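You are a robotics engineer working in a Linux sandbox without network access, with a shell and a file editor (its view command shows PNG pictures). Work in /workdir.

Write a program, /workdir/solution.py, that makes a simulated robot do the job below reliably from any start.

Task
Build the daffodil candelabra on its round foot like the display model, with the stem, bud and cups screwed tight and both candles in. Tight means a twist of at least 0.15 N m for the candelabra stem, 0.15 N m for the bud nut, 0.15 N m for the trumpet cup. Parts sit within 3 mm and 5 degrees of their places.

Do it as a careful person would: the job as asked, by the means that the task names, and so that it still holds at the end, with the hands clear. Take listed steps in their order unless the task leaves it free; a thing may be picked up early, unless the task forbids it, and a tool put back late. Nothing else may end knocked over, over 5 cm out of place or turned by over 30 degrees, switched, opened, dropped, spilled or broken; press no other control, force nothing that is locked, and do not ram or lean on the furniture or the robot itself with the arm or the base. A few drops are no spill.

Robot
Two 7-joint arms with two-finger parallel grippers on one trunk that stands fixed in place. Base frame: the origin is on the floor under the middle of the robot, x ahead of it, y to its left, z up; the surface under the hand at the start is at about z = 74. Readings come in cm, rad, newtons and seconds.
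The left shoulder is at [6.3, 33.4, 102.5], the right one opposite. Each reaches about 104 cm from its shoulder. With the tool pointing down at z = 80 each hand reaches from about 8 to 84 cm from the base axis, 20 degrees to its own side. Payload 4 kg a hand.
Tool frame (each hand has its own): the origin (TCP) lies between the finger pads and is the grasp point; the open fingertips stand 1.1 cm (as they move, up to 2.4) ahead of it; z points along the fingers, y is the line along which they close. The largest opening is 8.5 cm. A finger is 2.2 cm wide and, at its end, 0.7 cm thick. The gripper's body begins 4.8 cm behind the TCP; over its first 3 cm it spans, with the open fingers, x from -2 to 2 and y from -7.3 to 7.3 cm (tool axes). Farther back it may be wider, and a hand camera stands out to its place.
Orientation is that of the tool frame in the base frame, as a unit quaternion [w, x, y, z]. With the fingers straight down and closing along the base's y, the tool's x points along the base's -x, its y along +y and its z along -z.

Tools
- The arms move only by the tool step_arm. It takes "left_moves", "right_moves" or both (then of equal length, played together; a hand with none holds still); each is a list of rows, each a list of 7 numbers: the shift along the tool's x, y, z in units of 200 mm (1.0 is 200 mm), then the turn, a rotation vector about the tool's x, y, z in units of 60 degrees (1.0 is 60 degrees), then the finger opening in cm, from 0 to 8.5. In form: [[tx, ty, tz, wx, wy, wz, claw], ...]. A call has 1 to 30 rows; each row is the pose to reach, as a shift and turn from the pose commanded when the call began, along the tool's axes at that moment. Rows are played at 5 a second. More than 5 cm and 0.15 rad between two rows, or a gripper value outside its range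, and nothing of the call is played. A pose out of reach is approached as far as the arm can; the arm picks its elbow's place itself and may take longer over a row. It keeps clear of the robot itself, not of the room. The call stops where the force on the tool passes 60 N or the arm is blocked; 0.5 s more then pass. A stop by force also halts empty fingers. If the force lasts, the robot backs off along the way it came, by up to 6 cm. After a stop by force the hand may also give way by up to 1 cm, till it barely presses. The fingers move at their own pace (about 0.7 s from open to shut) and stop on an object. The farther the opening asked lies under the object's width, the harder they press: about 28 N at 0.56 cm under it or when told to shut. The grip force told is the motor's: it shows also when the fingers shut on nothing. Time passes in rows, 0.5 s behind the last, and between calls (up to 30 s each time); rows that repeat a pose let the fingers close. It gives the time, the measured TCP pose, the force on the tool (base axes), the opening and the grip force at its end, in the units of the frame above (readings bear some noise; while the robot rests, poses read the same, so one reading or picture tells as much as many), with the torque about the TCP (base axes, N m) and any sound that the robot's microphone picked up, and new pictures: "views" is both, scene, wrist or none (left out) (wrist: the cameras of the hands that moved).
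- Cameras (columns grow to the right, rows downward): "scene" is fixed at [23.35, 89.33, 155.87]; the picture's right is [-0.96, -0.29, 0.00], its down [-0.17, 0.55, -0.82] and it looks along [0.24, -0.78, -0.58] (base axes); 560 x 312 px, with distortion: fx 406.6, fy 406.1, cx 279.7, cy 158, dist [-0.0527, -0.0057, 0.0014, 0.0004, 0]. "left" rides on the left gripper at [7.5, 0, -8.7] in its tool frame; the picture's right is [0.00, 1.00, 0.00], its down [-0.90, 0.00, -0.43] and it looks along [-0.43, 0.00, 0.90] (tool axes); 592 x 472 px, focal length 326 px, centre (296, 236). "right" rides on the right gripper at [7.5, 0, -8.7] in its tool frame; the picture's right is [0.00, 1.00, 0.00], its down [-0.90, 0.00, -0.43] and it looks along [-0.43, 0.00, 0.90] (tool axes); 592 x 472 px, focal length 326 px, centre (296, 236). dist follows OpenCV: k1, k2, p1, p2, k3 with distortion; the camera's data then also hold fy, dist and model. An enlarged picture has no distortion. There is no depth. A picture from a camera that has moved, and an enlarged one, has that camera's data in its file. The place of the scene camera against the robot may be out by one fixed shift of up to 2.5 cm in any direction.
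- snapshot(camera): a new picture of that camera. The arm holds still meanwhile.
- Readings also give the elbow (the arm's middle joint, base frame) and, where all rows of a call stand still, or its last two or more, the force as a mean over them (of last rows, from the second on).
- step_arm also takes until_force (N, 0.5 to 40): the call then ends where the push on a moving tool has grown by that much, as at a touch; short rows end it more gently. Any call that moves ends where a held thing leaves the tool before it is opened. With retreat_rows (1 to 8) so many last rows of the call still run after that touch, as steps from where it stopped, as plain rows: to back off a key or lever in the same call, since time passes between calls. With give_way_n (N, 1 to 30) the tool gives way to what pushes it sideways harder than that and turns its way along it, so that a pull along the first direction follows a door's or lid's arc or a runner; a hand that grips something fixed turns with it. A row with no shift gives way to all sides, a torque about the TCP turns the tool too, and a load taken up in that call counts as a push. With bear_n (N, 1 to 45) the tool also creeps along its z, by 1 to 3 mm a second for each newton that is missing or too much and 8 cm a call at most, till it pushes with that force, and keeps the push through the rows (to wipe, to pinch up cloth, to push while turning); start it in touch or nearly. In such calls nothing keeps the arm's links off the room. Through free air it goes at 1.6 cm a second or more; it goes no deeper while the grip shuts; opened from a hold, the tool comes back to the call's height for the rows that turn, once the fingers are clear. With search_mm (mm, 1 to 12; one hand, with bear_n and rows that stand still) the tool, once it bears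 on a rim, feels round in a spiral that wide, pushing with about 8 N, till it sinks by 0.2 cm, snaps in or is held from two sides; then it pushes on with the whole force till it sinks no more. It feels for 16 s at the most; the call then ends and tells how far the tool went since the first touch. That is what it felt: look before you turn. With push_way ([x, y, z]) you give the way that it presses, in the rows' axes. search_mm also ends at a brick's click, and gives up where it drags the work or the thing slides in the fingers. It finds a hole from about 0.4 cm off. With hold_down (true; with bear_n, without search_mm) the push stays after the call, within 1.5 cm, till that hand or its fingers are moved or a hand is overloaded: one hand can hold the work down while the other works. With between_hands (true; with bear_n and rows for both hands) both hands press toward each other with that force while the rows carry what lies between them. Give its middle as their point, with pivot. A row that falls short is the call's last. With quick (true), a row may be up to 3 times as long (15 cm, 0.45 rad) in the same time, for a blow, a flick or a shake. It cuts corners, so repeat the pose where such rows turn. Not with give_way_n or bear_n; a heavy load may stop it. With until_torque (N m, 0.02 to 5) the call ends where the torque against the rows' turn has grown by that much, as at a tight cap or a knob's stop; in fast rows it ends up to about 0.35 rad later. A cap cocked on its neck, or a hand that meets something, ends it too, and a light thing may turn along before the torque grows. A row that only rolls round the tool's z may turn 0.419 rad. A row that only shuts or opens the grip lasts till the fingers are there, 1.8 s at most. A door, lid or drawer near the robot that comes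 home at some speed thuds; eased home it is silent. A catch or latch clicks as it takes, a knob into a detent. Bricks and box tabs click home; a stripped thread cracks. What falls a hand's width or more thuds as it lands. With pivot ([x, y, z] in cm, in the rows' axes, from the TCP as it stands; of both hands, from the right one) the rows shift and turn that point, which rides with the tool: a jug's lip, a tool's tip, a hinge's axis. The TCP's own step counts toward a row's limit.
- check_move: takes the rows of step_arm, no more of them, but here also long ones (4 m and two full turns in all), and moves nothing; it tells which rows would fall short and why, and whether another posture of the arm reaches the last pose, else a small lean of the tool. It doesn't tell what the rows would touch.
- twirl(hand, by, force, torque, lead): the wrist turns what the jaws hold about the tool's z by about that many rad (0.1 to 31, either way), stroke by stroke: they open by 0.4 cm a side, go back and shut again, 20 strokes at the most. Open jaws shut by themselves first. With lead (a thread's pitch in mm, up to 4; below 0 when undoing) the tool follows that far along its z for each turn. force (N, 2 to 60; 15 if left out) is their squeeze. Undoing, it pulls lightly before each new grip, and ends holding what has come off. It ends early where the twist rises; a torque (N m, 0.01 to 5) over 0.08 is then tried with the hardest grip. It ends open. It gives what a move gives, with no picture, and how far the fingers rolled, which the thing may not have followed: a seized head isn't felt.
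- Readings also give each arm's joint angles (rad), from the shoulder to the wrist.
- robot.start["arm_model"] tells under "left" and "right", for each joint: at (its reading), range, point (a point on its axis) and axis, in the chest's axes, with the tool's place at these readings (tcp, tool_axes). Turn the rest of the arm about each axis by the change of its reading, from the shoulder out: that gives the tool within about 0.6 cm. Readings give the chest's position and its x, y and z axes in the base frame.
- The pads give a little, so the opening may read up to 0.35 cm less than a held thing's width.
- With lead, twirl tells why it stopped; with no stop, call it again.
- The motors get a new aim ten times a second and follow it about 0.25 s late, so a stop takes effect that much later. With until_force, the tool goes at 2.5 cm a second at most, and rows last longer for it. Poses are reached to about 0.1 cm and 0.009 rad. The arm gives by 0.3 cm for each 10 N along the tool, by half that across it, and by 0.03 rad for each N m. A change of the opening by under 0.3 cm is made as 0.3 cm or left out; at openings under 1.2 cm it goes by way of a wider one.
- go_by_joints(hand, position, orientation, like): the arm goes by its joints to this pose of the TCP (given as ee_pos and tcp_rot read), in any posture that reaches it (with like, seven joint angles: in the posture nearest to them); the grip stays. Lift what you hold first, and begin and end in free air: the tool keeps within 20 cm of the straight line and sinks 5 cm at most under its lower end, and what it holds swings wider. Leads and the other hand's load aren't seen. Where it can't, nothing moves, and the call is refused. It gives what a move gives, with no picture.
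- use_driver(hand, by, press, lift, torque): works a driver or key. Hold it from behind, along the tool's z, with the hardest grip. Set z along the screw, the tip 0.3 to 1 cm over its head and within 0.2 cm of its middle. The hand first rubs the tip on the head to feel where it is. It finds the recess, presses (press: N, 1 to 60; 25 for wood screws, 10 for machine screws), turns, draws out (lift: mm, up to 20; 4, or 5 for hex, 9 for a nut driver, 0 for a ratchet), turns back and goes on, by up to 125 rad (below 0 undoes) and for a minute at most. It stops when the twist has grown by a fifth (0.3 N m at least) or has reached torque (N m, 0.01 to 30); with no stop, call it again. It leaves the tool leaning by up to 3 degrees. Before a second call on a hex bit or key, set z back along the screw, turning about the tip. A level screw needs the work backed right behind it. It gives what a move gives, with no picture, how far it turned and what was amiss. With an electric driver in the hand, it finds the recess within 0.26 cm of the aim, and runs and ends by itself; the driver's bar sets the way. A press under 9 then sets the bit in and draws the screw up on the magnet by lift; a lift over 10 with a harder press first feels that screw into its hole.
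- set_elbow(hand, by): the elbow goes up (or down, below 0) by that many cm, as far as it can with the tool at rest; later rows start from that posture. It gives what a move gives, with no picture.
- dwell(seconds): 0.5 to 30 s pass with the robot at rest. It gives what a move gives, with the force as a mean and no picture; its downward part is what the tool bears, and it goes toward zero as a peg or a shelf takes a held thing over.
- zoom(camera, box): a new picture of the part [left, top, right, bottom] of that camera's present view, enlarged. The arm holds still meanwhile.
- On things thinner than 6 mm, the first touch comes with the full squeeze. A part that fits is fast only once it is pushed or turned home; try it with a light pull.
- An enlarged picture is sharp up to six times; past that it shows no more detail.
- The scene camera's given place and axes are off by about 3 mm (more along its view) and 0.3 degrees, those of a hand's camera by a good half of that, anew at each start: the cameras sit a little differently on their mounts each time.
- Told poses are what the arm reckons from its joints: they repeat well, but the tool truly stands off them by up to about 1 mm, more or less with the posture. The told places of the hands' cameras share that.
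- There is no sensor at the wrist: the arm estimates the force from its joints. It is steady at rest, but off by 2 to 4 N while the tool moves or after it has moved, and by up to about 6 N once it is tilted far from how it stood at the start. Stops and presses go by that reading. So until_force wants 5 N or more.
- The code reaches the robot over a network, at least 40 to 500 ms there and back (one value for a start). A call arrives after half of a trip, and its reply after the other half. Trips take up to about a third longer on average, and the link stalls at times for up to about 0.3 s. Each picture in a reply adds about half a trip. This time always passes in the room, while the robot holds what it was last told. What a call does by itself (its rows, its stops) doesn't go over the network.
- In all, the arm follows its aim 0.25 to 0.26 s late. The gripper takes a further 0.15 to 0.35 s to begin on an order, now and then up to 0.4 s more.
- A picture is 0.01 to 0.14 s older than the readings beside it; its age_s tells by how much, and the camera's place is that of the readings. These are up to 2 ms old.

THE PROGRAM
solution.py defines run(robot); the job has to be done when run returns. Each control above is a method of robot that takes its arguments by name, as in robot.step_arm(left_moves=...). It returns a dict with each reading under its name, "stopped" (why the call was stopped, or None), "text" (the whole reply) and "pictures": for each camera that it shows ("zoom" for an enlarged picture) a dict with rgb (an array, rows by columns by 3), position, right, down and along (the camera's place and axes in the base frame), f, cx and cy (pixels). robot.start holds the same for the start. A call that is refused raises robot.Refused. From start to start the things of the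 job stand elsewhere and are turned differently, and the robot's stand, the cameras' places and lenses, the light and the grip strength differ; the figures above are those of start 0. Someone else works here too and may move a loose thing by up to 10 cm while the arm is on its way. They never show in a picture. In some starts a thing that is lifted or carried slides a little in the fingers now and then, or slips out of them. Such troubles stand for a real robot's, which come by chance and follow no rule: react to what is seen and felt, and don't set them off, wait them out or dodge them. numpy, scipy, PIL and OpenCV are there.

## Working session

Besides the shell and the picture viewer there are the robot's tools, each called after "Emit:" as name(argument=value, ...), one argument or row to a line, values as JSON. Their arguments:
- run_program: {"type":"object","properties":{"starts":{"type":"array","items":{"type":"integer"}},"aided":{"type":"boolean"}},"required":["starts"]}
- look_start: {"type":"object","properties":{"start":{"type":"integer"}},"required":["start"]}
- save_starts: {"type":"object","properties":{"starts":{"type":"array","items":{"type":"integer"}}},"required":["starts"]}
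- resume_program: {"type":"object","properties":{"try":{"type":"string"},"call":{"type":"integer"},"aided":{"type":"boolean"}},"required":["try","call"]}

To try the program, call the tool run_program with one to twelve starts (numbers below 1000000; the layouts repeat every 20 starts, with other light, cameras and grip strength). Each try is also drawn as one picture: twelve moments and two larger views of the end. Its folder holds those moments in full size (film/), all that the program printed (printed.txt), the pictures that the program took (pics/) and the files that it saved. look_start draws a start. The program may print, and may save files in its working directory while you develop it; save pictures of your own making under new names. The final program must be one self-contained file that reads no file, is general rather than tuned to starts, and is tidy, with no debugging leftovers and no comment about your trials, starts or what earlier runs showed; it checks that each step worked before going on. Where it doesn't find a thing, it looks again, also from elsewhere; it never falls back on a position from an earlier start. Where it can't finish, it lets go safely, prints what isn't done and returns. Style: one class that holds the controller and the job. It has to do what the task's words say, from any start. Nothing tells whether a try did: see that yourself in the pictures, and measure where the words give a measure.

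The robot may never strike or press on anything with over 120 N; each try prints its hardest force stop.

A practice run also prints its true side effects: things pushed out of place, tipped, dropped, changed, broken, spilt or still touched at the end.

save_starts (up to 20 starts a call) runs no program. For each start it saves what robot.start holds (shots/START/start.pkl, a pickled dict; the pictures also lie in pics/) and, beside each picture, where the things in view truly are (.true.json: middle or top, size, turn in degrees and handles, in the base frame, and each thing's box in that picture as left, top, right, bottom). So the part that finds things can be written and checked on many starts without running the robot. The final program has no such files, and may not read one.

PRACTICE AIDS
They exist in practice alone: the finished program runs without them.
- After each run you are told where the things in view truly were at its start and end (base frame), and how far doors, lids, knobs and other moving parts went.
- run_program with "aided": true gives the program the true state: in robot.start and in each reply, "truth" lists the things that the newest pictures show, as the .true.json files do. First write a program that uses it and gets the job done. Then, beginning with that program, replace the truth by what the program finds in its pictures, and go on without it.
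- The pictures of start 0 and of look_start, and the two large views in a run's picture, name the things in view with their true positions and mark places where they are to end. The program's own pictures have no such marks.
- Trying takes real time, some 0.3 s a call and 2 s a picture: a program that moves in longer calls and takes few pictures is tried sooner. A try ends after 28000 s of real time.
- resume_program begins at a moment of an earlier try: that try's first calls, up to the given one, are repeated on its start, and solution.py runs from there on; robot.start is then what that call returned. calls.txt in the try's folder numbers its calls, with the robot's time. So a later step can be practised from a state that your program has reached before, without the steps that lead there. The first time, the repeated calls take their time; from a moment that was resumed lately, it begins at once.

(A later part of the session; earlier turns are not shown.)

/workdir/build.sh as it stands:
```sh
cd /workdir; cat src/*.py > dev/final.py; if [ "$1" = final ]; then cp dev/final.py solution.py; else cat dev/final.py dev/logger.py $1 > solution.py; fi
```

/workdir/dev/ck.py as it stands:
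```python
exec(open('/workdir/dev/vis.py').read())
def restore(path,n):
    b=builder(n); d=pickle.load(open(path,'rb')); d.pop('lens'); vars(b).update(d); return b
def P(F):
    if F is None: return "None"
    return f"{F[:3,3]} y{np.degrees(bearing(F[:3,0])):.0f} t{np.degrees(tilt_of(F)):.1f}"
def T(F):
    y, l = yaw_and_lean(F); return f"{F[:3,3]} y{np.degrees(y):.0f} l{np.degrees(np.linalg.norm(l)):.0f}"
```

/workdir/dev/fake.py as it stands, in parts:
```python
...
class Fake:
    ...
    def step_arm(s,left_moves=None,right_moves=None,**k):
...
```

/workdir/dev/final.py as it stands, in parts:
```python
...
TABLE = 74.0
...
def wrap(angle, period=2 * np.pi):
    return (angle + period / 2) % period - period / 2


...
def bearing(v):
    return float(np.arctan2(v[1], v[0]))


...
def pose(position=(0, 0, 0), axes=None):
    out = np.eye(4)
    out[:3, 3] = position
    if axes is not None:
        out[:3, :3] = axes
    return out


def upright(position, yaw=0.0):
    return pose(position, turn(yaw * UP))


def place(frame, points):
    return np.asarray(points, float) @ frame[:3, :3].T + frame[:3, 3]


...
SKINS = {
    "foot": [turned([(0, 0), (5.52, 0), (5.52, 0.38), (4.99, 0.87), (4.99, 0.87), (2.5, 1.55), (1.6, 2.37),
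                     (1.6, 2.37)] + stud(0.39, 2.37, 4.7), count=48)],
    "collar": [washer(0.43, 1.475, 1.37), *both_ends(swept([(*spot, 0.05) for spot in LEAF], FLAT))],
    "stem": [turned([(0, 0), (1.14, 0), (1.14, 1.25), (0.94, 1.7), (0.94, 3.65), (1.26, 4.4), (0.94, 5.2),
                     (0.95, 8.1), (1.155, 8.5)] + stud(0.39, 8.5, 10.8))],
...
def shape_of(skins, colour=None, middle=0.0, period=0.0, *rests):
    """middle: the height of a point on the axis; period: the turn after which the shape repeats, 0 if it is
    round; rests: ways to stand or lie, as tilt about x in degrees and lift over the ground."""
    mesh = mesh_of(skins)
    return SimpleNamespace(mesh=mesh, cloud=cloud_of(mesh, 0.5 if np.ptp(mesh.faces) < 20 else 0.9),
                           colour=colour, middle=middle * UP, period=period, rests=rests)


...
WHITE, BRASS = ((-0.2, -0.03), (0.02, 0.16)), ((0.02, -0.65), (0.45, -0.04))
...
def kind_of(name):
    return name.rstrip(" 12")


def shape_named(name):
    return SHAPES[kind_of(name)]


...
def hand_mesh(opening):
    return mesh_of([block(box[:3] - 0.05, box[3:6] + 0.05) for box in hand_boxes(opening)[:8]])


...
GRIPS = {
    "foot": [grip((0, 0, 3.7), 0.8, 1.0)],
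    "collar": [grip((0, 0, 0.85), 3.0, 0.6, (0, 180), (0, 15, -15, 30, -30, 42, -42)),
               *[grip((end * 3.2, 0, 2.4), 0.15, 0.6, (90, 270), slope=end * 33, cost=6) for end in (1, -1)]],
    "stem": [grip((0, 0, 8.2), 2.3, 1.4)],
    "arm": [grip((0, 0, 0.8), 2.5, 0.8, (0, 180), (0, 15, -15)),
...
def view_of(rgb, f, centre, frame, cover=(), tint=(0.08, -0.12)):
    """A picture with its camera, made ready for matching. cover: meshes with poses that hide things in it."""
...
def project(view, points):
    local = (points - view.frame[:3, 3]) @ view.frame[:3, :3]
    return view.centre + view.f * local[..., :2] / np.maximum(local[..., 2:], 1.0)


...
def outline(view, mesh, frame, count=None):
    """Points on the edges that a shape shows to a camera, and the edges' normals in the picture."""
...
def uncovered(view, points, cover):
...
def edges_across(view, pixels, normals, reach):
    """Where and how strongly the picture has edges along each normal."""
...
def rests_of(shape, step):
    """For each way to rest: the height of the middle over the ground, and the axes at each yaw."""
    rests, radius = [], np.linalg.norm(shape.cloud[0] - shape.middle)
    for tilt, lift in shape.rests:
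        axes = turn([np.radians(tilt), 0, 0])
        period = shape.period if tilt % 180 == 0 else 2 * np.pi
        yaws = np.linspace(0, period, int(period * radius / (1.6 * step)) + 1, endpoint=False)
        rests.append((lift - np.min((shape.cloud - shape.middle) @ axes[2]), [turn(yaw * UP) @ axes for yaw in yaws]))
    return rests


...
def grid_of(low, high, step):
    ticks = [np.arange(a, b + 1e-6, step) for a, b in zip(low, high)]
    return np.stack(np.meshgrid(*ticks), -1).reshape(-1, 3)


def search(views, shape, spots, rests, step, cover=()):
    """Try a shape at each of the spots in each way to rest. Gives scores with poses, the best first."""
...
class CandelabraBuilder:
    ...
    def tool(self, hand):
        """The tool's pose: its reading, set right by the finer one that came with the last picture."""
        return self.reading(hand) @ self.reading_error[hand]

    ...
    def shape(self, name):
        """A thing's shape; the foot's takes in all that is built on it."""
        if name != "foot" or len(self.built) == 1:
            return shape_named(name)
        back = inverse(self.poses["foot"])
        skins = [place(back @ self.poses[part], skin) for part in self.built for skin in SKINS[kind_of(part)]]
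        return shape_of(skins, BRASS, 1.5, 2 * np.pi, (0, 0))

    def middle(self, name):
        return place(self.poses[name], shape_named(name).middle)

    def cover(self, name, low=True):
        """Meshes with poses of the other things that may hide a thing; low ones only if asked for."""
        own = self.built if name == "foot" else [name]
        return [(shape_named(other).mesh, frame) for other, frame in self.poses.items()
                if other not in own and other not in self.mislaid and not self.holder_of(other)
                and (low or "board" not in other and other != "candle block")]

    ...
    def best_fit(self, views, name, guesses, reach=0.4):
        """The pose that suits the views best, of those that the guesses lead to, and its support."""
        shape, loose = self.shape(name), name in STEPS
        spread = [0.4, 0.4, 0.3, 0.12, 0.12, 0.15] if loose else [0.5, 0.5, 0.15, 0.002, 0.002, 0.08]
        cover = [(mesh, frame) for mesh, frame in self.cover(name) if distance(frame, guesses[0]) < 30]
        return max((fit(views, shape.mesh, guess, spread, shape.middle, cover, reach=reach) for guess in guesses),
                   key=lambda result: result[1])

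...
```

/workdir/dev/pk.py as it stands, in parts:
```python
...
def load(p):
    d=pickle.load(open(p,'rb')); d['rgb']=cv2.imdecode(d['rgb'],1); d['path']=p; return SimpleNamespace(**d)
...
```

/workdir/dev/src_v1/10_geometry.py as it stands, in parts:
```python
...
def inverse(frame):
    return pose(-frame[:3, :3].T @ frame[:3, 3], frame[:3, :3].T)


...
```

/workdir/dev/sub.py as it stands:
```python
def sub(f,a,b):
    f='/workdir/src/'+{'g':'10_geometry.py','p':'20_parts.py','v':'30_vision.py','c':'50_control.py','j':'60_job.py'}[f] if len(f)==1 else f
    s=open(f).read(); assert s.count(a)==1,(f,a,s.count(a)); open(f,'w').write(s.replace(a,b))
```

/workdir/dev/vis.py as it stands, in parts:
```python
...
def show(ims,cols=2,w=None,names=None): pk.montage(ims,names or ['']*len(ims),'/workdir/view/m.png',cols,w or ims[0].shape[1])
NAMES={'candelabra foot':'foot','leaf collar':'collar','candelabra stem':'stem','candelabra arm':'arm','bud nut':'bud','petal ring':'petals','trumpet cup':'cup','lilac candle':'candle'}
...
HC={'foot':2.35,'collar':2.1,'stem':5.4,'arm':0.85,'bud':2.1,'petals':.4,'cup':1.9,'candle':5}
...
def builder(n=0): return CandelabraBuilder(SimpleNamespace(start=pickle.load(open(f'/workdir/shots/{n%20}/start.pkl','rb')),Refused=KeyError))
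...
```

View /workdir/runs/012_start7/film.png

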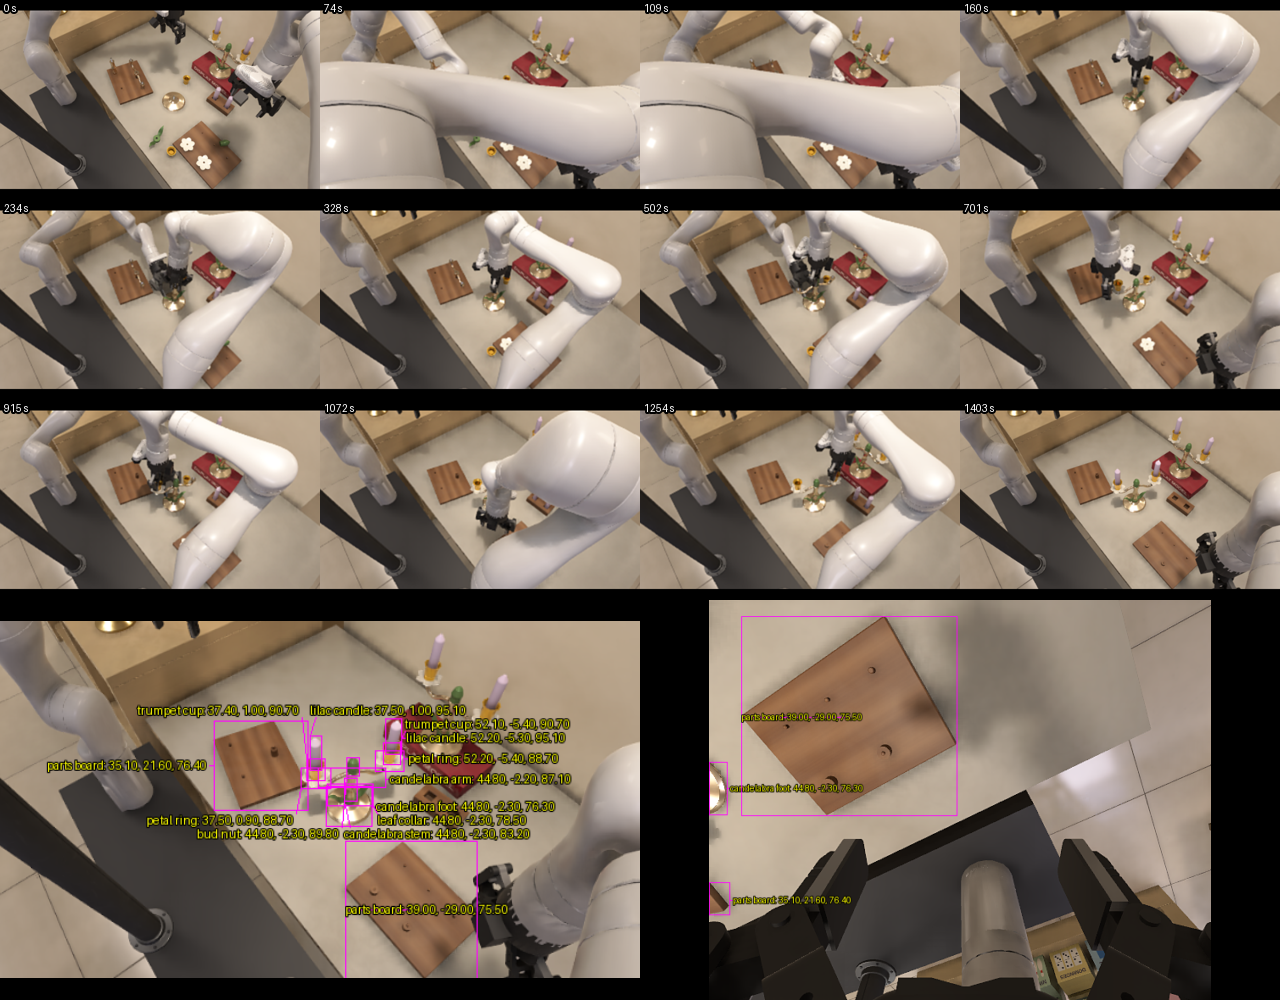

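```bash
cd /workdir && cat >> dev/ck.py <<'E'
def VR(p):
    """a logged view, as the program had it"""
    d=pk.load(p); cover=[(hand_mesh(d.opening),d.tool)]
    if d.load: cover.append((shape_named(d.load[0]).mesh,d.tool@d.load[1]))
    v=view_of(d.rgb,d.f,d.centre,d.frame,cover,d.tint); v.d=d; return v
def state(v,n):
    b=builder(n); b.poses={k:x.copy() for k,x in v.d.poses.items()}; b.built=list(v.d.built)
    if v.d.load: b.load[v.d.hand]=SimpleNamespace(name=v.d.load[0],frame=v.d.load[1],width=v.d.opening,point=GRIPS[kind_of(v.d.load[0])][0].point)
    return b
def drawfit(v,items,cover=(),scale=1):
    im=cv2.resize(v.rgb,None,fx=scale,fy=scale,interpolation=cv2.INTER_CUBIC)
    for mesh,frame in items:
        p,n=outline(v,mesh,frame); s=uncovered(v,p,cover); p,n=p[s],n[s]
        if not len(p): continue
        px=project(v,p); o,st=edges_across(v,px,n,4); tol=max(1.2,.03*v.f/np.linalg.norm(frame[:3,3]-v.frame[:3,3])); q=np.max(st*np.exp(-.5*(o/tol)**2),1)
        for u,k in zip((px+.5)*scale-.5,q): cv2.circle(im,(int(round(u[0]*4)),int(round(u[1]*4))),6,(0,0,255) if k>.4 else (255,0,0),-1,cv2.LINE_AA,2)
    return im
def truth(v,name,F):
    k=kind_of(name); c=place(F,(0,0,HC[k])); ts=[t for t in v.d.truth if NAMES.get(t['name'])==k]
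    return min(ts,key=lambda t:np.linalg.norm(c-t['centre'])) if ts else None
E
export OMP_NUM_THREADS=1; ls runs/012_start7/v*find_foot* | tr '\n' ' ' | sed 's/runs.012_start7.//g; s/_find_foot.pkl//g'; python - <<'E'
exec(open('/workdir/dev/ck.py').read())
fs=sorted(glob.glob('runs/012_start7/v*find_foot*')); ims=[]
for t in(696,1150,1314):
    two=sorted(sorted(fs,key=lambda f:abs(pk.load(f).t-t+1.5))[:2]); vs=[VR(f) for f in two]; b=state(vs[1],7)
    F,s=b.best_fit(vs,'foot',[b.poses['foot']]); print(two,s,len(b.shape('foot').mesh.faces))
    ims+=[drawfit(v,[(b.shape('foot').mesh,F)],b.cover('foot')) for v in vs]
show(ims,3,592)
E
```

```text
v010 v011 v015 v016 v019 v020 v024 v025 v028 v029 v032 v033 v036 v037 v041 v042 v045 v046 v054 v055 v058 v059 v062 v063 v067 v068 v071 v072 v076 v077 v080 v081 v084 v085 v086 v087 v088 v089 v090 v091 v092 v093 v094 v095 v096 v099 v100 v103 v104 v107 v108 v112 v113 v116 v117 v121 v122 v125 v126 v129 v130 v134 v135 v138 v139 v143 v144 v147 v148 v149 v150 v151 v152 ['runs/012_start7/v080_find_foot.pkl', 'runs/012_start7/v081_find_foot.pkl'] 0.5814993539469117 2548
['runs/012_start7/v125_find_foot.pkl', 'runs/012_start7/v126_find_foot.pkl'] 0.5207755365784342 3148
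['runs/012_start7/v138_find_foot.pkl', 'runs/012_start7/v139_find_foot.pkl'] 0.5294745380411896 3388
```

View /workdir/view/m.png

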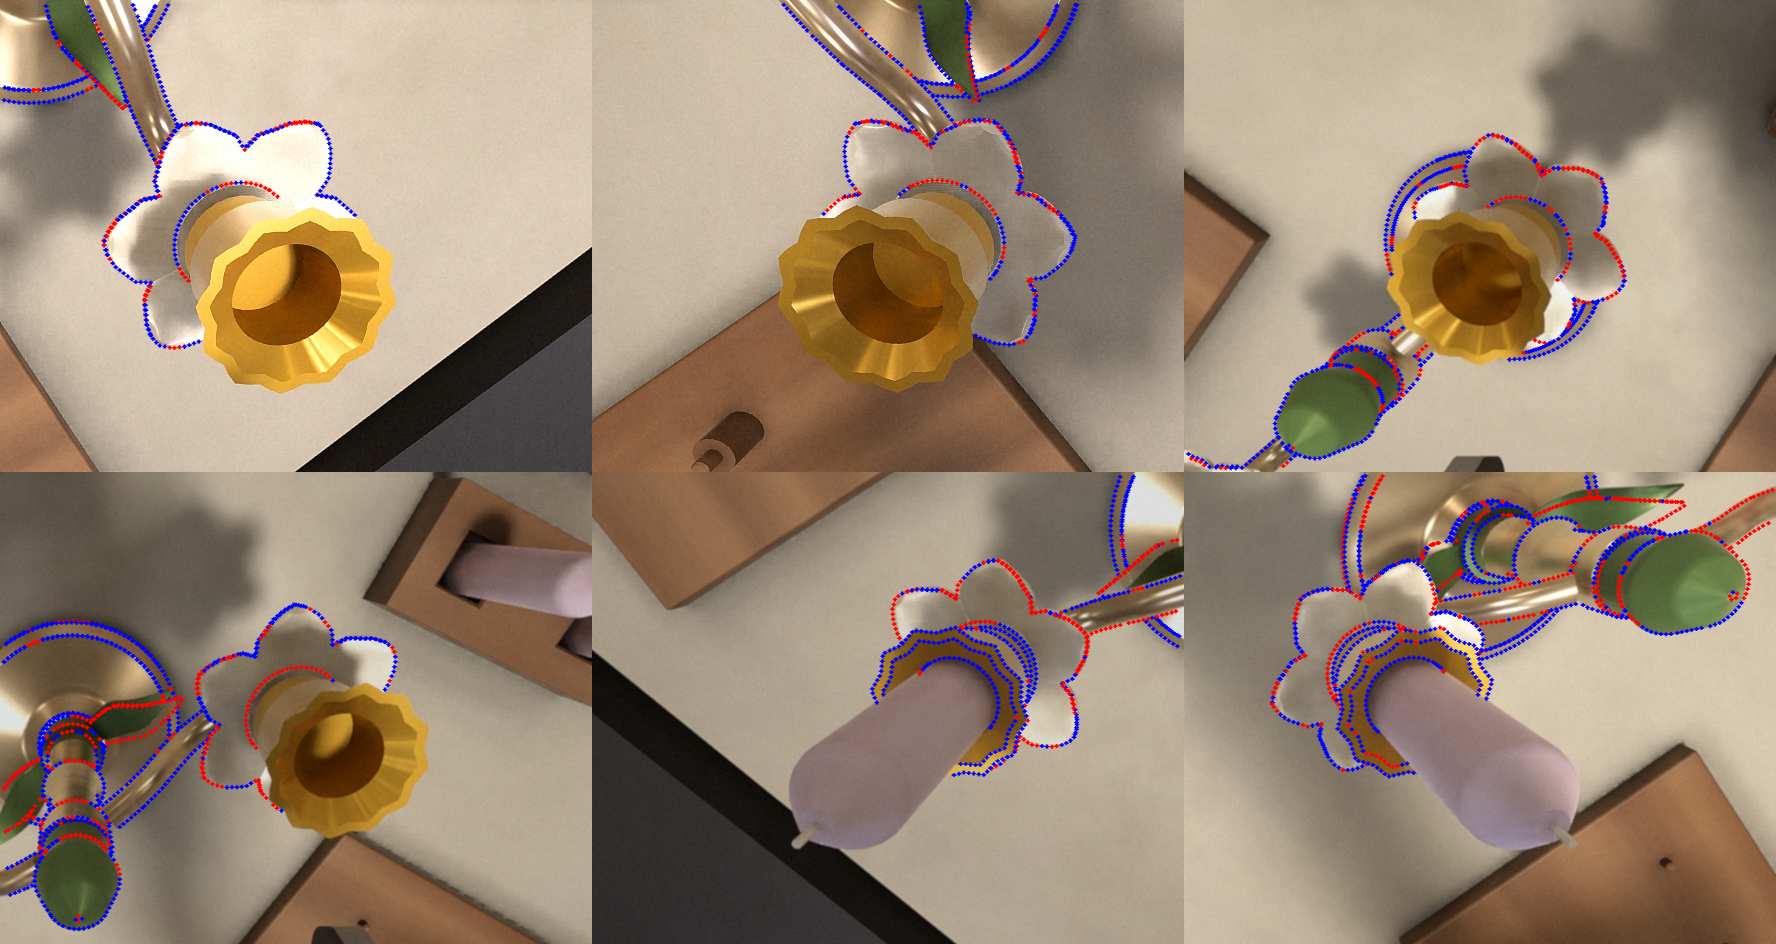

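```bash
cd /workdir && python - <<'E'
exec(open('dev/sub.py').read())
sub('v','yaws = np.linspace(0, period, int(period * radius / (1.6 * step)) + 1, endpoint=False)','yaws = np.linspace(-period / 2, period / 2, int(period * radius / (1.6 * step)) + 1, endpoint=False)')
sub('c','''        """A thing's shape; the foot's takes in all that is built on it."""
        if name != "foot" or len(self.built) == 1:
            return shape_named(name)
        back = inverse(self.poses["foot"])
        skins = [place(back @ self.poses[part], skin) for part in self.built for skin in SKINS[kind_of(part)]]
        return shape_of(skins, BRASS, 1.5, 2 * np.pi, (0, 0))
''','''        """A thing's shape; the foot's takes in what is built on it, and may have been turned a little."""
        if name != "foot" or len(self.built) == 1:
            return shape_named(name)
        skins = [place(self.poses[part], skin) - self.poses["foot"][:3, 3]
                 for part in self.group(name) for skin in SKINS[kind_of(part)]]
        return shape_of(skins, BRASS, 1.5, np.pi / 2, (0, 0))

    def group(self, name):
        """The parts that are matched as one with a thing. The leaves can turn against the arm."""
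        return [part for part in self.built if part != "collar" or "arm" not in self.built] if name == "foot" else [name]
''')
sub('c','''        own = self.built if name == "foot" else [name]
        return [(shape_named(other).mesh, frame) for other, frame in self.poses.items()
                if other not in own and''','''        return [(shape_named(other).mesh, frame) for other, frame in self.poses.items()
                if other not in self.group(name) and''')
E
export OMP_NUM_THREADS=1; cat > dev/t_asm.py <<'E'
exec(open('/workdir/dev/ck.py').read())
for r in sys.argv[1:]:
    n=int(r.split('start')[1]); fs=sorted(glob.glob(f'runs/{r}/v*find_foot*')); num=lambda f:int(os.path.basename(f)[1:4]); k=0
    while k+1<len(fs):
        if num(fs[k+1])-num(fs[k])!=1: k+=1; continue
        vs=[VR(f) for f in fs[k:k+2]]; k+=2; b=state(vs[1],n)
        if 'arm' not in b.built: continue
        b.poses['foot']=pose(b.poses['foot'][:3,3]); t0=time.time()
        F,s=b.best_fit(vs,'foot',[b.poses['foot']]); ta=truth(vs[1],'arm',b.poses['arm']); tf=truth(vs[1],'foot',F); y0=np.degrees(bearing(b.poses['arm'][:3,0]))
        if not(ta and tf): continue
        G=[b.best_fit(vs,'foot',[b.poses['foot']@upright(d,y)])[1] for d,y in(((1.5,0,0),0),((0,-2,0),0),((0,0,0),.35),((0,0,0),-.6))]
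        print(num(fs[k-1]),len(b.built),f'sup {s:.2f} pos',(F[:3,3]-tf['centre'])[:2].round(2),f"yaw before {wrap(y0-ta['yaw'],180):.1f} after {wrap(y0+np.degrees(bearing(F[:3,0]))-ta['yaw'],180):.1f}",np.round(G,2))
E
python dev/t_asm.py 012_start7 012_start11 012_start1
```

```text
55 4 sup 0.64 pos [0.   0.06] yaw before -0.0 after -0.1 [0.13 0.07 0.5  0.49]
59 4 sup 0.67 pos [0.02 0.07] yaw before -0.1 after 0.1 [0.13 0.08 0.49 0.49]
63 4 sup 0.65 pos [-0.06  0.06] yaw before 1.1 after -0.3 [0.12 0.09 0.39 0.48]
68 5 sup 0.68 pos [0.01 0.11] yaw before -0.2 after -0.6 [0.17 0.08 0.4  0.4 ]
72 5 sup 0.69 pos [0.02 0.09] yaw before -0.5 after -0.7 [0.17 0.09 0.48 0.42]
77 6 sup 0.62 pos [0.09 0.1 ] yaw before -0.5 after -0.1 [0.06 0.07 0.13 0.18]
81 6 sup 0.60 pos [0.06 0.11] yaw before -0.0 after -0.2 [0.14 0.09 0.15 0.21]
85 6 sup 0.50 pos [-0.02  0.01] yaw before 3.0 after 0.2 [0.15 0.08 0.33 0.26]
87 6 sup 0.60 pos [-0.04  0.11] yaw before 3.0 after 0.4 [0.14 0.08 0.36 0.34]
89 6 sup 0.39 pos [-0.06  0.11] yaw before 5.0 after 3.6 [0.11 0.07 0.31 0.37]
91 6 sup 0.50 pos [ 0.05 -0.02] yaw before 5.0 after 3.3 [0.32 0.16 0.44 0.42]
93 6 sup 0.61 pos [0.05 0.07] yaw before 5.0 after 0.2 [0.23 0.22 0.38 0.54]
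95 6 sup 0.61 pos [-0.04  0.06] yaw before 0.6 after 0.2 [0.16 0.14 0.44 0.38]
100 6 sup 0.56 pos [-0.02  0.02] yaw before 0.1 after -0.8 [0.15 0.1  0.38 0.28]
104 6 sup 0.56 pos [-0.02  0.02] yaw before 1.3 after -0.2 [0.14 0.1  0.38 0.28]
108 6 sup 0.56 pos [-0.04  0.03] yaw before 0.8 after -0.7 [0.14 0.1  0.37 0.28]
113 7 sup 0.68 pos [-0.02  0.16] yaw before -0.7 after -0.2 [0.15 0.11 0.47 0.45]
117 7 sup 0.69 pos [-0.04  0.14] yaw before -0.2 after -0.1 [0.15 0.12 0.56 0.49]
122 8 sup 0.56 pos [-0.02  0.13] yaw before -0.1 after -0.4 [0.1  0.1  0.26 0.35]
126 8 sup 0.55 pos [0.   0.14] yaw before -0.5 after -0.5 [0.11 0.07 0.32 0.31]
130 8 sup 0.59 pos [-0.08  0.1 ] yaw before 0.5 after -0.5 [0.11 0.09 0.38 0.4 ]
135 9 sup 0.61 pos [-0.03  0.09] yaw before -0.7 after -0.8 [0.11 0.08 0.21 0.19]
139 9 sup 0.56 pos [-0.04  0.1 ] yaw before -0.8 after -1.0 [0.11 0.1  0.25 0.25]
144 10 sup 0.60 pos [-0.03  0.14] yaw before -0.9 after -0.5 [0.11 0.11 0.19 0.28]
148 10 sup 0.63 pos [-0.02  0.13] yaw before -0.6 after -0.4 [0.12 0.12 0.3  0.28]
150 10 sup 0.61 pos [-0.02  0.09] yaw before -0.4 after -0.8 [0.14 0.1  0.37 0.27]
152 10 sup 0.59 pos [-0.07  0.11] yaw before -0.8 after -0.4 [0.12 0.12 0.28 0.27]
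62 4 sup 0.74 pos [-0.   -0.04] yaw before 0.2 after 0.2 [0.16 0.13 0.51 0.49]
66 4 sup 0.74 pos [ 0.   -0.05] yaw before 0.3 after 0.2 [0.16 0.14 0.49 0.45]
70 4 sup 0.72 pos [-0.15  0.01] yaw before 3.2 after -0.0 [0.15 0.12 0.54 0.48]
74 4 sup 0.72 pos [-0.08  0.02] yaw before 2.4 after 0.2 [0.16 0.12 0.58 0.5 ]
78 4 sup 0.76 pos [-0.08  0.05] yaw before 2.0 after -0.3 [0.16 0.13 0.6  0.52]
83 5 sup 0.46 pos [-0.11 -0.05] yaw before 2.1 after 1.1 [0.13 0.09 0.36 0.35]
87 5 sup 0.68 pos [-0.1  -0.04] yaw before -0.4 after -0.7 [0.14 0.08 0.44 0.37]
90 5 sup 0.57 pos [-0.04 -0.02] yaw before 87.6 after 85.8 [0.14 0.1  0.53 0.47]
95 6 sup 0.58 pos [-0.13 -0.04] yaw before 0.0 after -0.6 [0.1  0.1  0.35 0.31]
99 6 sup 0.57 pos [-0.18 -0.07] yaw before -0.6 after -0.7 [0.12 0.11 0.38 0.3 ]
56 4 sup 0.75 pos [-0.12 -0.  ] yaw before 0.1 after 0.1 [0.13 0.09 0.54 0.54]
60 4 sup 0.74 pos [-0.13 -0.  ] yaw before 0.1 after 0.0 [0.15 0.09 0.51 0.52]
64 4 sup 0.71 pos [-0.12  0.03] yaw before 1.1 after 0.3 [0.15 0.1  0.44 0.48]
68 4 sup 0.73 pos [-0.11 -0.  ] yaw before 2.4 after 0.5 [0.15 0.1  0.44 0.47]
72 4 sup 0.51 pos [-0.13  0.02] yaw before 6.5 after 7.1 [0.12 0.09 0.45 0.45]
76 4 sup 0.49 pos [-0.15  0.04] yaw before 5.6 after 5.0 [0.13 0.1  0.44 0.5 ]
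81 5 sup 0.62 pos [0.01 0.16] yaw before 0.2 after 0.4 [0.14 0.11 0.4  0.39]
85 5 sup 0.56 pos [0.02 0.12] yaw before 0.3 after 1.2 [0.15 0.11 0.46 0.41]
92 5 sup 0.53 pos [-0.02  0.16] yaw before 8.8 after 8.7 [0.11 0.13 0.46 0.49]
96 5 sup 0.66 pos [0.01 0.11] yaw before 0.7 after -0.1 [0.14 0.09 0.34 0.27]
```

```bash
cd /workdir && export OMP_NUM_THREADS=1; cat > dev/t_asm.py <<'E'
exec(open('/workdir/dev/ck.py').read())
rng=np.random.default_rng(0)
for r in sys.argv[1:]:
    n=int(r.split('start')[1]); fs=sorted(glob.glob(f'runs/{r}/v*find_foot*')); num=lambda f:int(os.path.basename(f)[1:4]); k=0
    while k+1<len(fs):
        if num(fs[k+1])-num(fs[k])!=1: k+=1; continue
        vs=[VR(f) for f in fs[k:k+2]]; k+=2; b=state(vs[1],n)
        if 'arm' not in b.built: continue
        b.poses['foot']=pose(b.poses['foot'][:3,3]); t0=time.time()
        ta=truth(vs[1],'arm',b.poses['arm']); tf=truth(vs[1],'foot',b.poses['foot']); y0=np.degrees(bearing(b.poses['arm'][:3,0]))
        if not(ta and tf): continue
        sh=b.shape('foot'); m=b.middle('foot'); out=[]
        found=search(vs,sh,grid_of(np.r_[m[:2]-2,TABLE],np.r_[m[:2]+2,TABLE],.2),rests_of(sh,.5),.25,b.cover('foot',low=False)); t1=time.time()
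        for sc,g in found[:3]:
            F,s=b.best_fit(vs,'foot',[g],.5); out.append(f"[{sc:.2f} y{wrap(y0+np.degrees(bearing(g[:3,0]))-ta['yaw'],180):.1f} -> {s:.2f} y{wrap(y0+np.degrees(bearing(F[:3,0]))-ta['yaw'],180):.1f} {np.linalg.norm((F[:3,3]-tf['centre'])[:2]):.2f}]")
        print(num(fs[k-1]),len(b.built),f"before {wrap(y0-ta['yaw'],180):.1f} {t1-t0:.1f}s",*out)
E
python dev/t_asm.py 012_start7 012_start1 | cut -c1-150
```

```text
55 4 before -0.0 0.8s [0.88 y-1.4 -> 0.64 y-0.1 0.06] [0.86 y1.3 -> 0.64 y-0.1 0.06] [0.82 y4.1 -> 0.51 y4.3 0.06]
59 4 before -0.1 0.8s [0.82 y1.3 -> 0.67 y0.1 0.08] [0.78 y-1.4 -> 0.67 y0.1 0.08] [0.74 y-6.9 -> 0.52 y-5.7 0.08]
63 4 before 1.1 0.7s [0.83 y-0.3 -> 0.65 y-0.3 0.08] [0.69 y-43.9 -> 0.48 y-44.0 0.09] [0.68 y-3.0 -> 0.65 y-0.3 0.08]
68 5 before -0.2 0.4s [0.60 y7.3 -> 0.45 y6.9 0.10] [0.60 y-0.2 -> 0.67 y-0.6 0.11] [0.57 y37.3 -> 0.40 y38.1 0.10]
72 5 before -0.5 0.4s [0.73 y7.0 -> 0.56 y6.2 0.08] [0.69 y-0.5 -> 0.69 y-0.7 0.09] [0.67 y-8.0 -> 0.55 y-8.0 0.08]
77 6 before -0.5 0.5s [0.25 y7.0 -> 0.09 y6.3 1.92] [0.25 y-0.5 -> 0.09 y-1.6 1.94] [0.23 y14.5 -> 0.16 y10.8 1.66]
81 6 before -0.0 0.5s [0.29 y7.5 -> 0.22 y6.1 1.07] [0.28 y22.5 -> 0.14 y20.9 2.00] [0.28 y15.0 -> 0.17 y12.0 1.41]
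85 6 before 3.0 0.5s [0.54 y3.0 -> 0.49 y0.2 0.03] [0.49 y-4.5 -> 0.34 y-4.3 0.05] [0.44 y-12.0 -> 0.30 y-12.0 0.03]
87 6 before 3.0 0.5s [0.48 y10.5 -> 0.42 y10.1 0.11] [0.47 y-4.5 -> 0.41 y-4.7 0.11] [0.46 y3.0 -> 0.60 y0.4 0.11]
89 6 before 5.0 0.5s [0.54 y-2.5 -> 0.39 y-1.1 0.14] [0.52 y-32.5 -> 0.37 y-33.3 0.13] [0.52 y-10.0 -> 0.37 y-10.0 0.13]
91 6 before 5.0 0.4s [0.44 y27.5 -> 0.45 y23.3 0.04] [0.44 y-2.5 -> 0.53 y0.1 0.07] [0.42 y20.0 -> 0.47 y19.0 0.05]
93 6 before 5.0 0.4s [0.47 y-10.0 -> 0.59 y-9.0 0.05] [0.45 y-2.5 -> 0.59 y-1.5 0.05] [0.40 y5.0 -> 0.61 y0.2 0.09]
95 6 before 0.6 0.5s [0.71 y0.6 -> 0.61 y0.2 0.07] [0.57 y15.6 -> 0.45 y15.8 0.08] [0.55 y8.1 -> 0.50 y6.9 0.08]
100 6 before 0.1 0.5s [0.68 y0.1 -> 0.56 y-0.8 0.03] [0.52 y7.6 -> 0.41 y7.3 0.05] [0.52 y-7.4 -> 0.41 y-7.0 0.04]
104 6 before 1.3 0.5s [0.59 y1.3 -> 0.56 y-0.2 0.02] [0.43 y23.8 -> 0.37 y25.1 0.04] [0.42 y-6.2 -> 0.40 y-5.2 0.04]
108 6 before 0.8 0.5s [0.59 y0.8 -> 0.56 y-0.7 0.05] [0.47 y8.3 -> 0.39 y7.9 0.07] [0.45 y23.3 -> 0.35 y22.7 0.07]
113 7 before -0.7 0.6s [0.77 y-0.7 -> 0.68 y-0.2 0.16] [0.67 y29.3 -> 0.46 y30.6 0.15] [0.63 y6.8 -> 0.51 y7.8 0.16]
117 7 before -0.2 0.6s [0.76 y-0.2 -> 0.68 y-0.1 0.15] [0.76 y14.8 -> 0.59 y14.3 0.16] [0.75 y-7.7 -> 0.63 y-7.1 0.15]
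122 8 before -0.1 0.6s [0.81 y-0.1 -> 0.56 y-0.4 0.13] [0.56 y-22.6 -> 0.35 y-21.2 0.13] [0.52 y-30.1 -> 0.35 y-31.0 0.13]
126 8 before -0.5 0.6s [0.62 y-0.5 -> 0.55 y-0.4 0.14] [0.44 y7.0 -> 0.39 y6.6 0.14] [0.43 y-15.5 -> 0.37 y-15.9 0.14]
130 8 before 0.5 0.6s [0.59 y0.5 -> 0.59 y-0.5 0.12] [0.44 y8.0 -> 0.44 y8.8 0.13] [0.40 y-22.0 -> 0.19 y-20.8 0.63]
135 9 before -0.7 0.7s [0.62 y-0.7 -> 0.62 y-0.8 0.10] [0.45 y6.8 -> 0.19 y6.3 0.95] [0.39 y-8.2 -> 0.15 y-9.0 0.73]
139 9 before -0.8 0.5s [0.56 y-0.8 -> 0.55 y-0.9 0.10] [0.42 y-45.8 -> 0.31 y-45.6 0.08] [0.40 y6.7 -> 0.28 y5.0 0.95]
144 10 before -0.9 1.0s [0.70 y-0.0 -> 0.60 y-0.5 0.15] [0.54 y-1.7 -> 0.60 y-0.5 0.15] [0.46 y1.7 -> 0.60 y-0.5 0.15]
148 10 before -0.6 1.1s [0.68 y0.3 -> 0.63 y-0.4 0.13] [0.56 y-1.4 -> 0.63 y-0.4 0.13] [0.51 y5.4 -> 0.38 y6.1 0.13]
150 10 before -0.4 0.9s [0.59 y-1.3 -> 0.61 y-0.8 0.09] [0.55 y0.4 -> 0.61 y-0.8 0.09] [0.46 y3.8 -> 0.34 y2.2 0.54]
152 10 before -0.8 1.0s [0.61 y0.1 -> 0.59 y-0.4 0.13] [0.51 y-1.6 -> 0.59 y-0.4 0.13] [0.46 y5.2 -> 0.36 y4.8 0.15]
56 4 before 0.1 0.6s [0.86 y-1.3 -> 0.75 y0.1 0.12] [0.77 y-20.4 -> 0.57 y-19.8 0.12] [0.76 y-4.0 -> 0.61 y-3.0 0.12]
60 4 before 0.1 0.5s [0.92 y-1.2 -> 0.74 y0.0 0.13] [0.87 y-4.0 -> 0.58 y-2.9 0.12] [0.87 y1.5 -> 0.74 y0.0 0.13]
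64 4 before 1.1 0.5s [0.79 y-0.3 -> 0.71 y0.3 0.12] [0.70 y2.4 -> 0.71 y0.3 0.12] [0.64 y-3.0 -> 0.51 y-1.0 0.13]
68 4 before 2.4 0.5s [0.76 y1.0 -> 0.74 y0.5 0.11] [0.71 y3.7 -> 0.58 y1.2 0.12] [0.65 y-4.5 -> 0.48 y-4.5 0.12]
72 4 before 6.5 0.5s [0.83 y-0.3 -> 0.75 y-0.4 0.13] [0.63 y2.4 -> 0.75 y-0.4 0.13] [0.61 y-3.0 -> 0.75 y-0.4 0.13]
76 4 before 5.6 0.5s [0.73 y-1.2 -> 0.72 y0.2 0.15] [0.73 y1.6 -> 0.72 y0.2 0.15] [0.65 y4.3 -> 0.50 y3.7 0.16]
81 5 before 0.2 0.3s [0.80 y0.2 -> 0.62 y0.5 0.16] [0.62 y15.2 -> 0.40 y14.4 0.15] [0.61 y-7.3 -> 0.43 y-7.0 0.15]
85 5 before 0.3 0.4s [0.82 y0.3 -> 0.56 y0.7 0.12] [0.78 y-7.2 -> 0.51 y-7.3 0.12] [0.73 y7.8 -> 0.51 y8.4 0.12]
92 5 before 8.8 0.3s [0.88 y1.3 -> 0.68 y0.7 0.16] [0.71 y38.8 -> 0.49 y38.3 0.15] [0.70 y-21.2 -> 0.50 y-20.1 0.15]
96 5 before 0.7 0.3s [0.45 y0.7 -> 0.45 y3.3 0.10] [0.41 y8.2 -> 0.24 y5.5 0.59] [0.40 y-6.8 -> 0.24 y-5.0 0.55]
```

```bash
cd /workdir && cat > /tmp/x.py <<'E'
def run(robot):
    k=3/np.pi
    for tilt,xy in((0,.2),(.001,0),(.004,0),(.01,0),(.03,0),(.1,0)):
        for sg in(1,-1):
            try: robot.step_arm(left_moves=[[sg*xy*i/20,0,0,sg*tilt*i*k,0,sg*.4*i*k,8.5] for i in(1,2,3)]); r='ok'
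            except robot.Refused as e: r=str(e)[:100]
        print(tilt,xy,r)
E
bash build.sh /tmp/x.py
```

```text
(no output)
```

Emit:
run_program(
  starts=[1],
  aided=true,
)

```text
start 1: the program ran to its end; ended at 17 s after 12 calls; force stops 0; side effects: none; picture: runs/013_start1/film.png
truly, at the start (base frame, cm): candelabra foot middle [47.8, 6.0, 76.3], turned 81.0 degrees; leaf collar middle [24.9, 36.4, 76.1], turned 49.0 degrees; candelabra arm middle [50.7, 29.4, 78.6], turned -108.0 degrees; petal ring middle [31.3, -10.9, 77.0], turned -89.0 degrees; lilac candle middle [53.1, -6.1, 79.8], turned -76.0 degrees; petal ring middle [31.4, -20.4, 77.0], turned -89.0 degrees; lilac candle middle [54.7, -12.5, 79.8], turned -76.0 degrees; candelabra stem middle [43.9, 39.5, 80.8], turned -108.0 degrees; bud nut middle [52.8, -25.9, 75.2], turned -64.0 degrees; trumpet cup middle [39.1, -23.5, 77.3], turned 163.0 degrees; trumpet cup middle [29.6, 1.0, 75.9], turned 34.0 degrees; candle block middle [53.9, -9.3, 75.3], turned -76.0 degrees; finished display model middle [71.5, -0.1, 92.1], turned -109.0 degrees; parts board middle [35.9, -17.8, 75.5], turned -89.0 degrees; parts board middle [46.4, 30.8, 76.4], turned -108.0 degrees; display riser middle [71.5, -0.1, 76.5], turned -109.0 degrees
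truly, at the end (base frame, cm): candelabra foot middle [47.8, 6.0, 76.3], turned 81.0 degrees; leaf collar middle [24.9, 36.4, 76.1], turned 49.0 degrees; candelabra arm middle [50.7, 29.4, 78.6], turned -108.0 degrees; petal ring middle [31.3, -10.9, 77.0], turned -89.0 degrees; lilac candle middle [53.1, -6.1, 79.8], turned -76.0 degrees; petal ring middle [31.4, -20.4, 77.0], turned -89.0 degrees; lilac candle middle [54.7, -12.5, 79.8], turned -76.0 degrees; candelabra stem middle [43.9, 39.5, 80.8], turned -108.0 degrees; bud nut middle [52.8, -25.9, 75.2], turned -64.0 degrees; trumpet cup middle [39.1, -23.5, 77.3], turned 163.0 degrees; trumpet cup middle [29.6, 1.0, 75.9], turned 34.0 degrees; candle block middle [53.9, -9.3, 75.3], turned -76.0 degrees; finished display model middle [71.5, -0.1, 92.1], turned -109.0 degrees; parts board middle [35.9, -17.8, 75.5], turned -89.0 degrees; parts board middle [46.4, 30.8, 76.4], turned -108.0 degrees; display riser middle [71.5, -0.1, 76.5], turned -109.0 degrees
0 0.2 row 1 steps farther than a row can; nothing moved
0.001 0 ok
0.004 0 ok
0.01 0 ok
0.03 0 ok
0.1 0 ok
```

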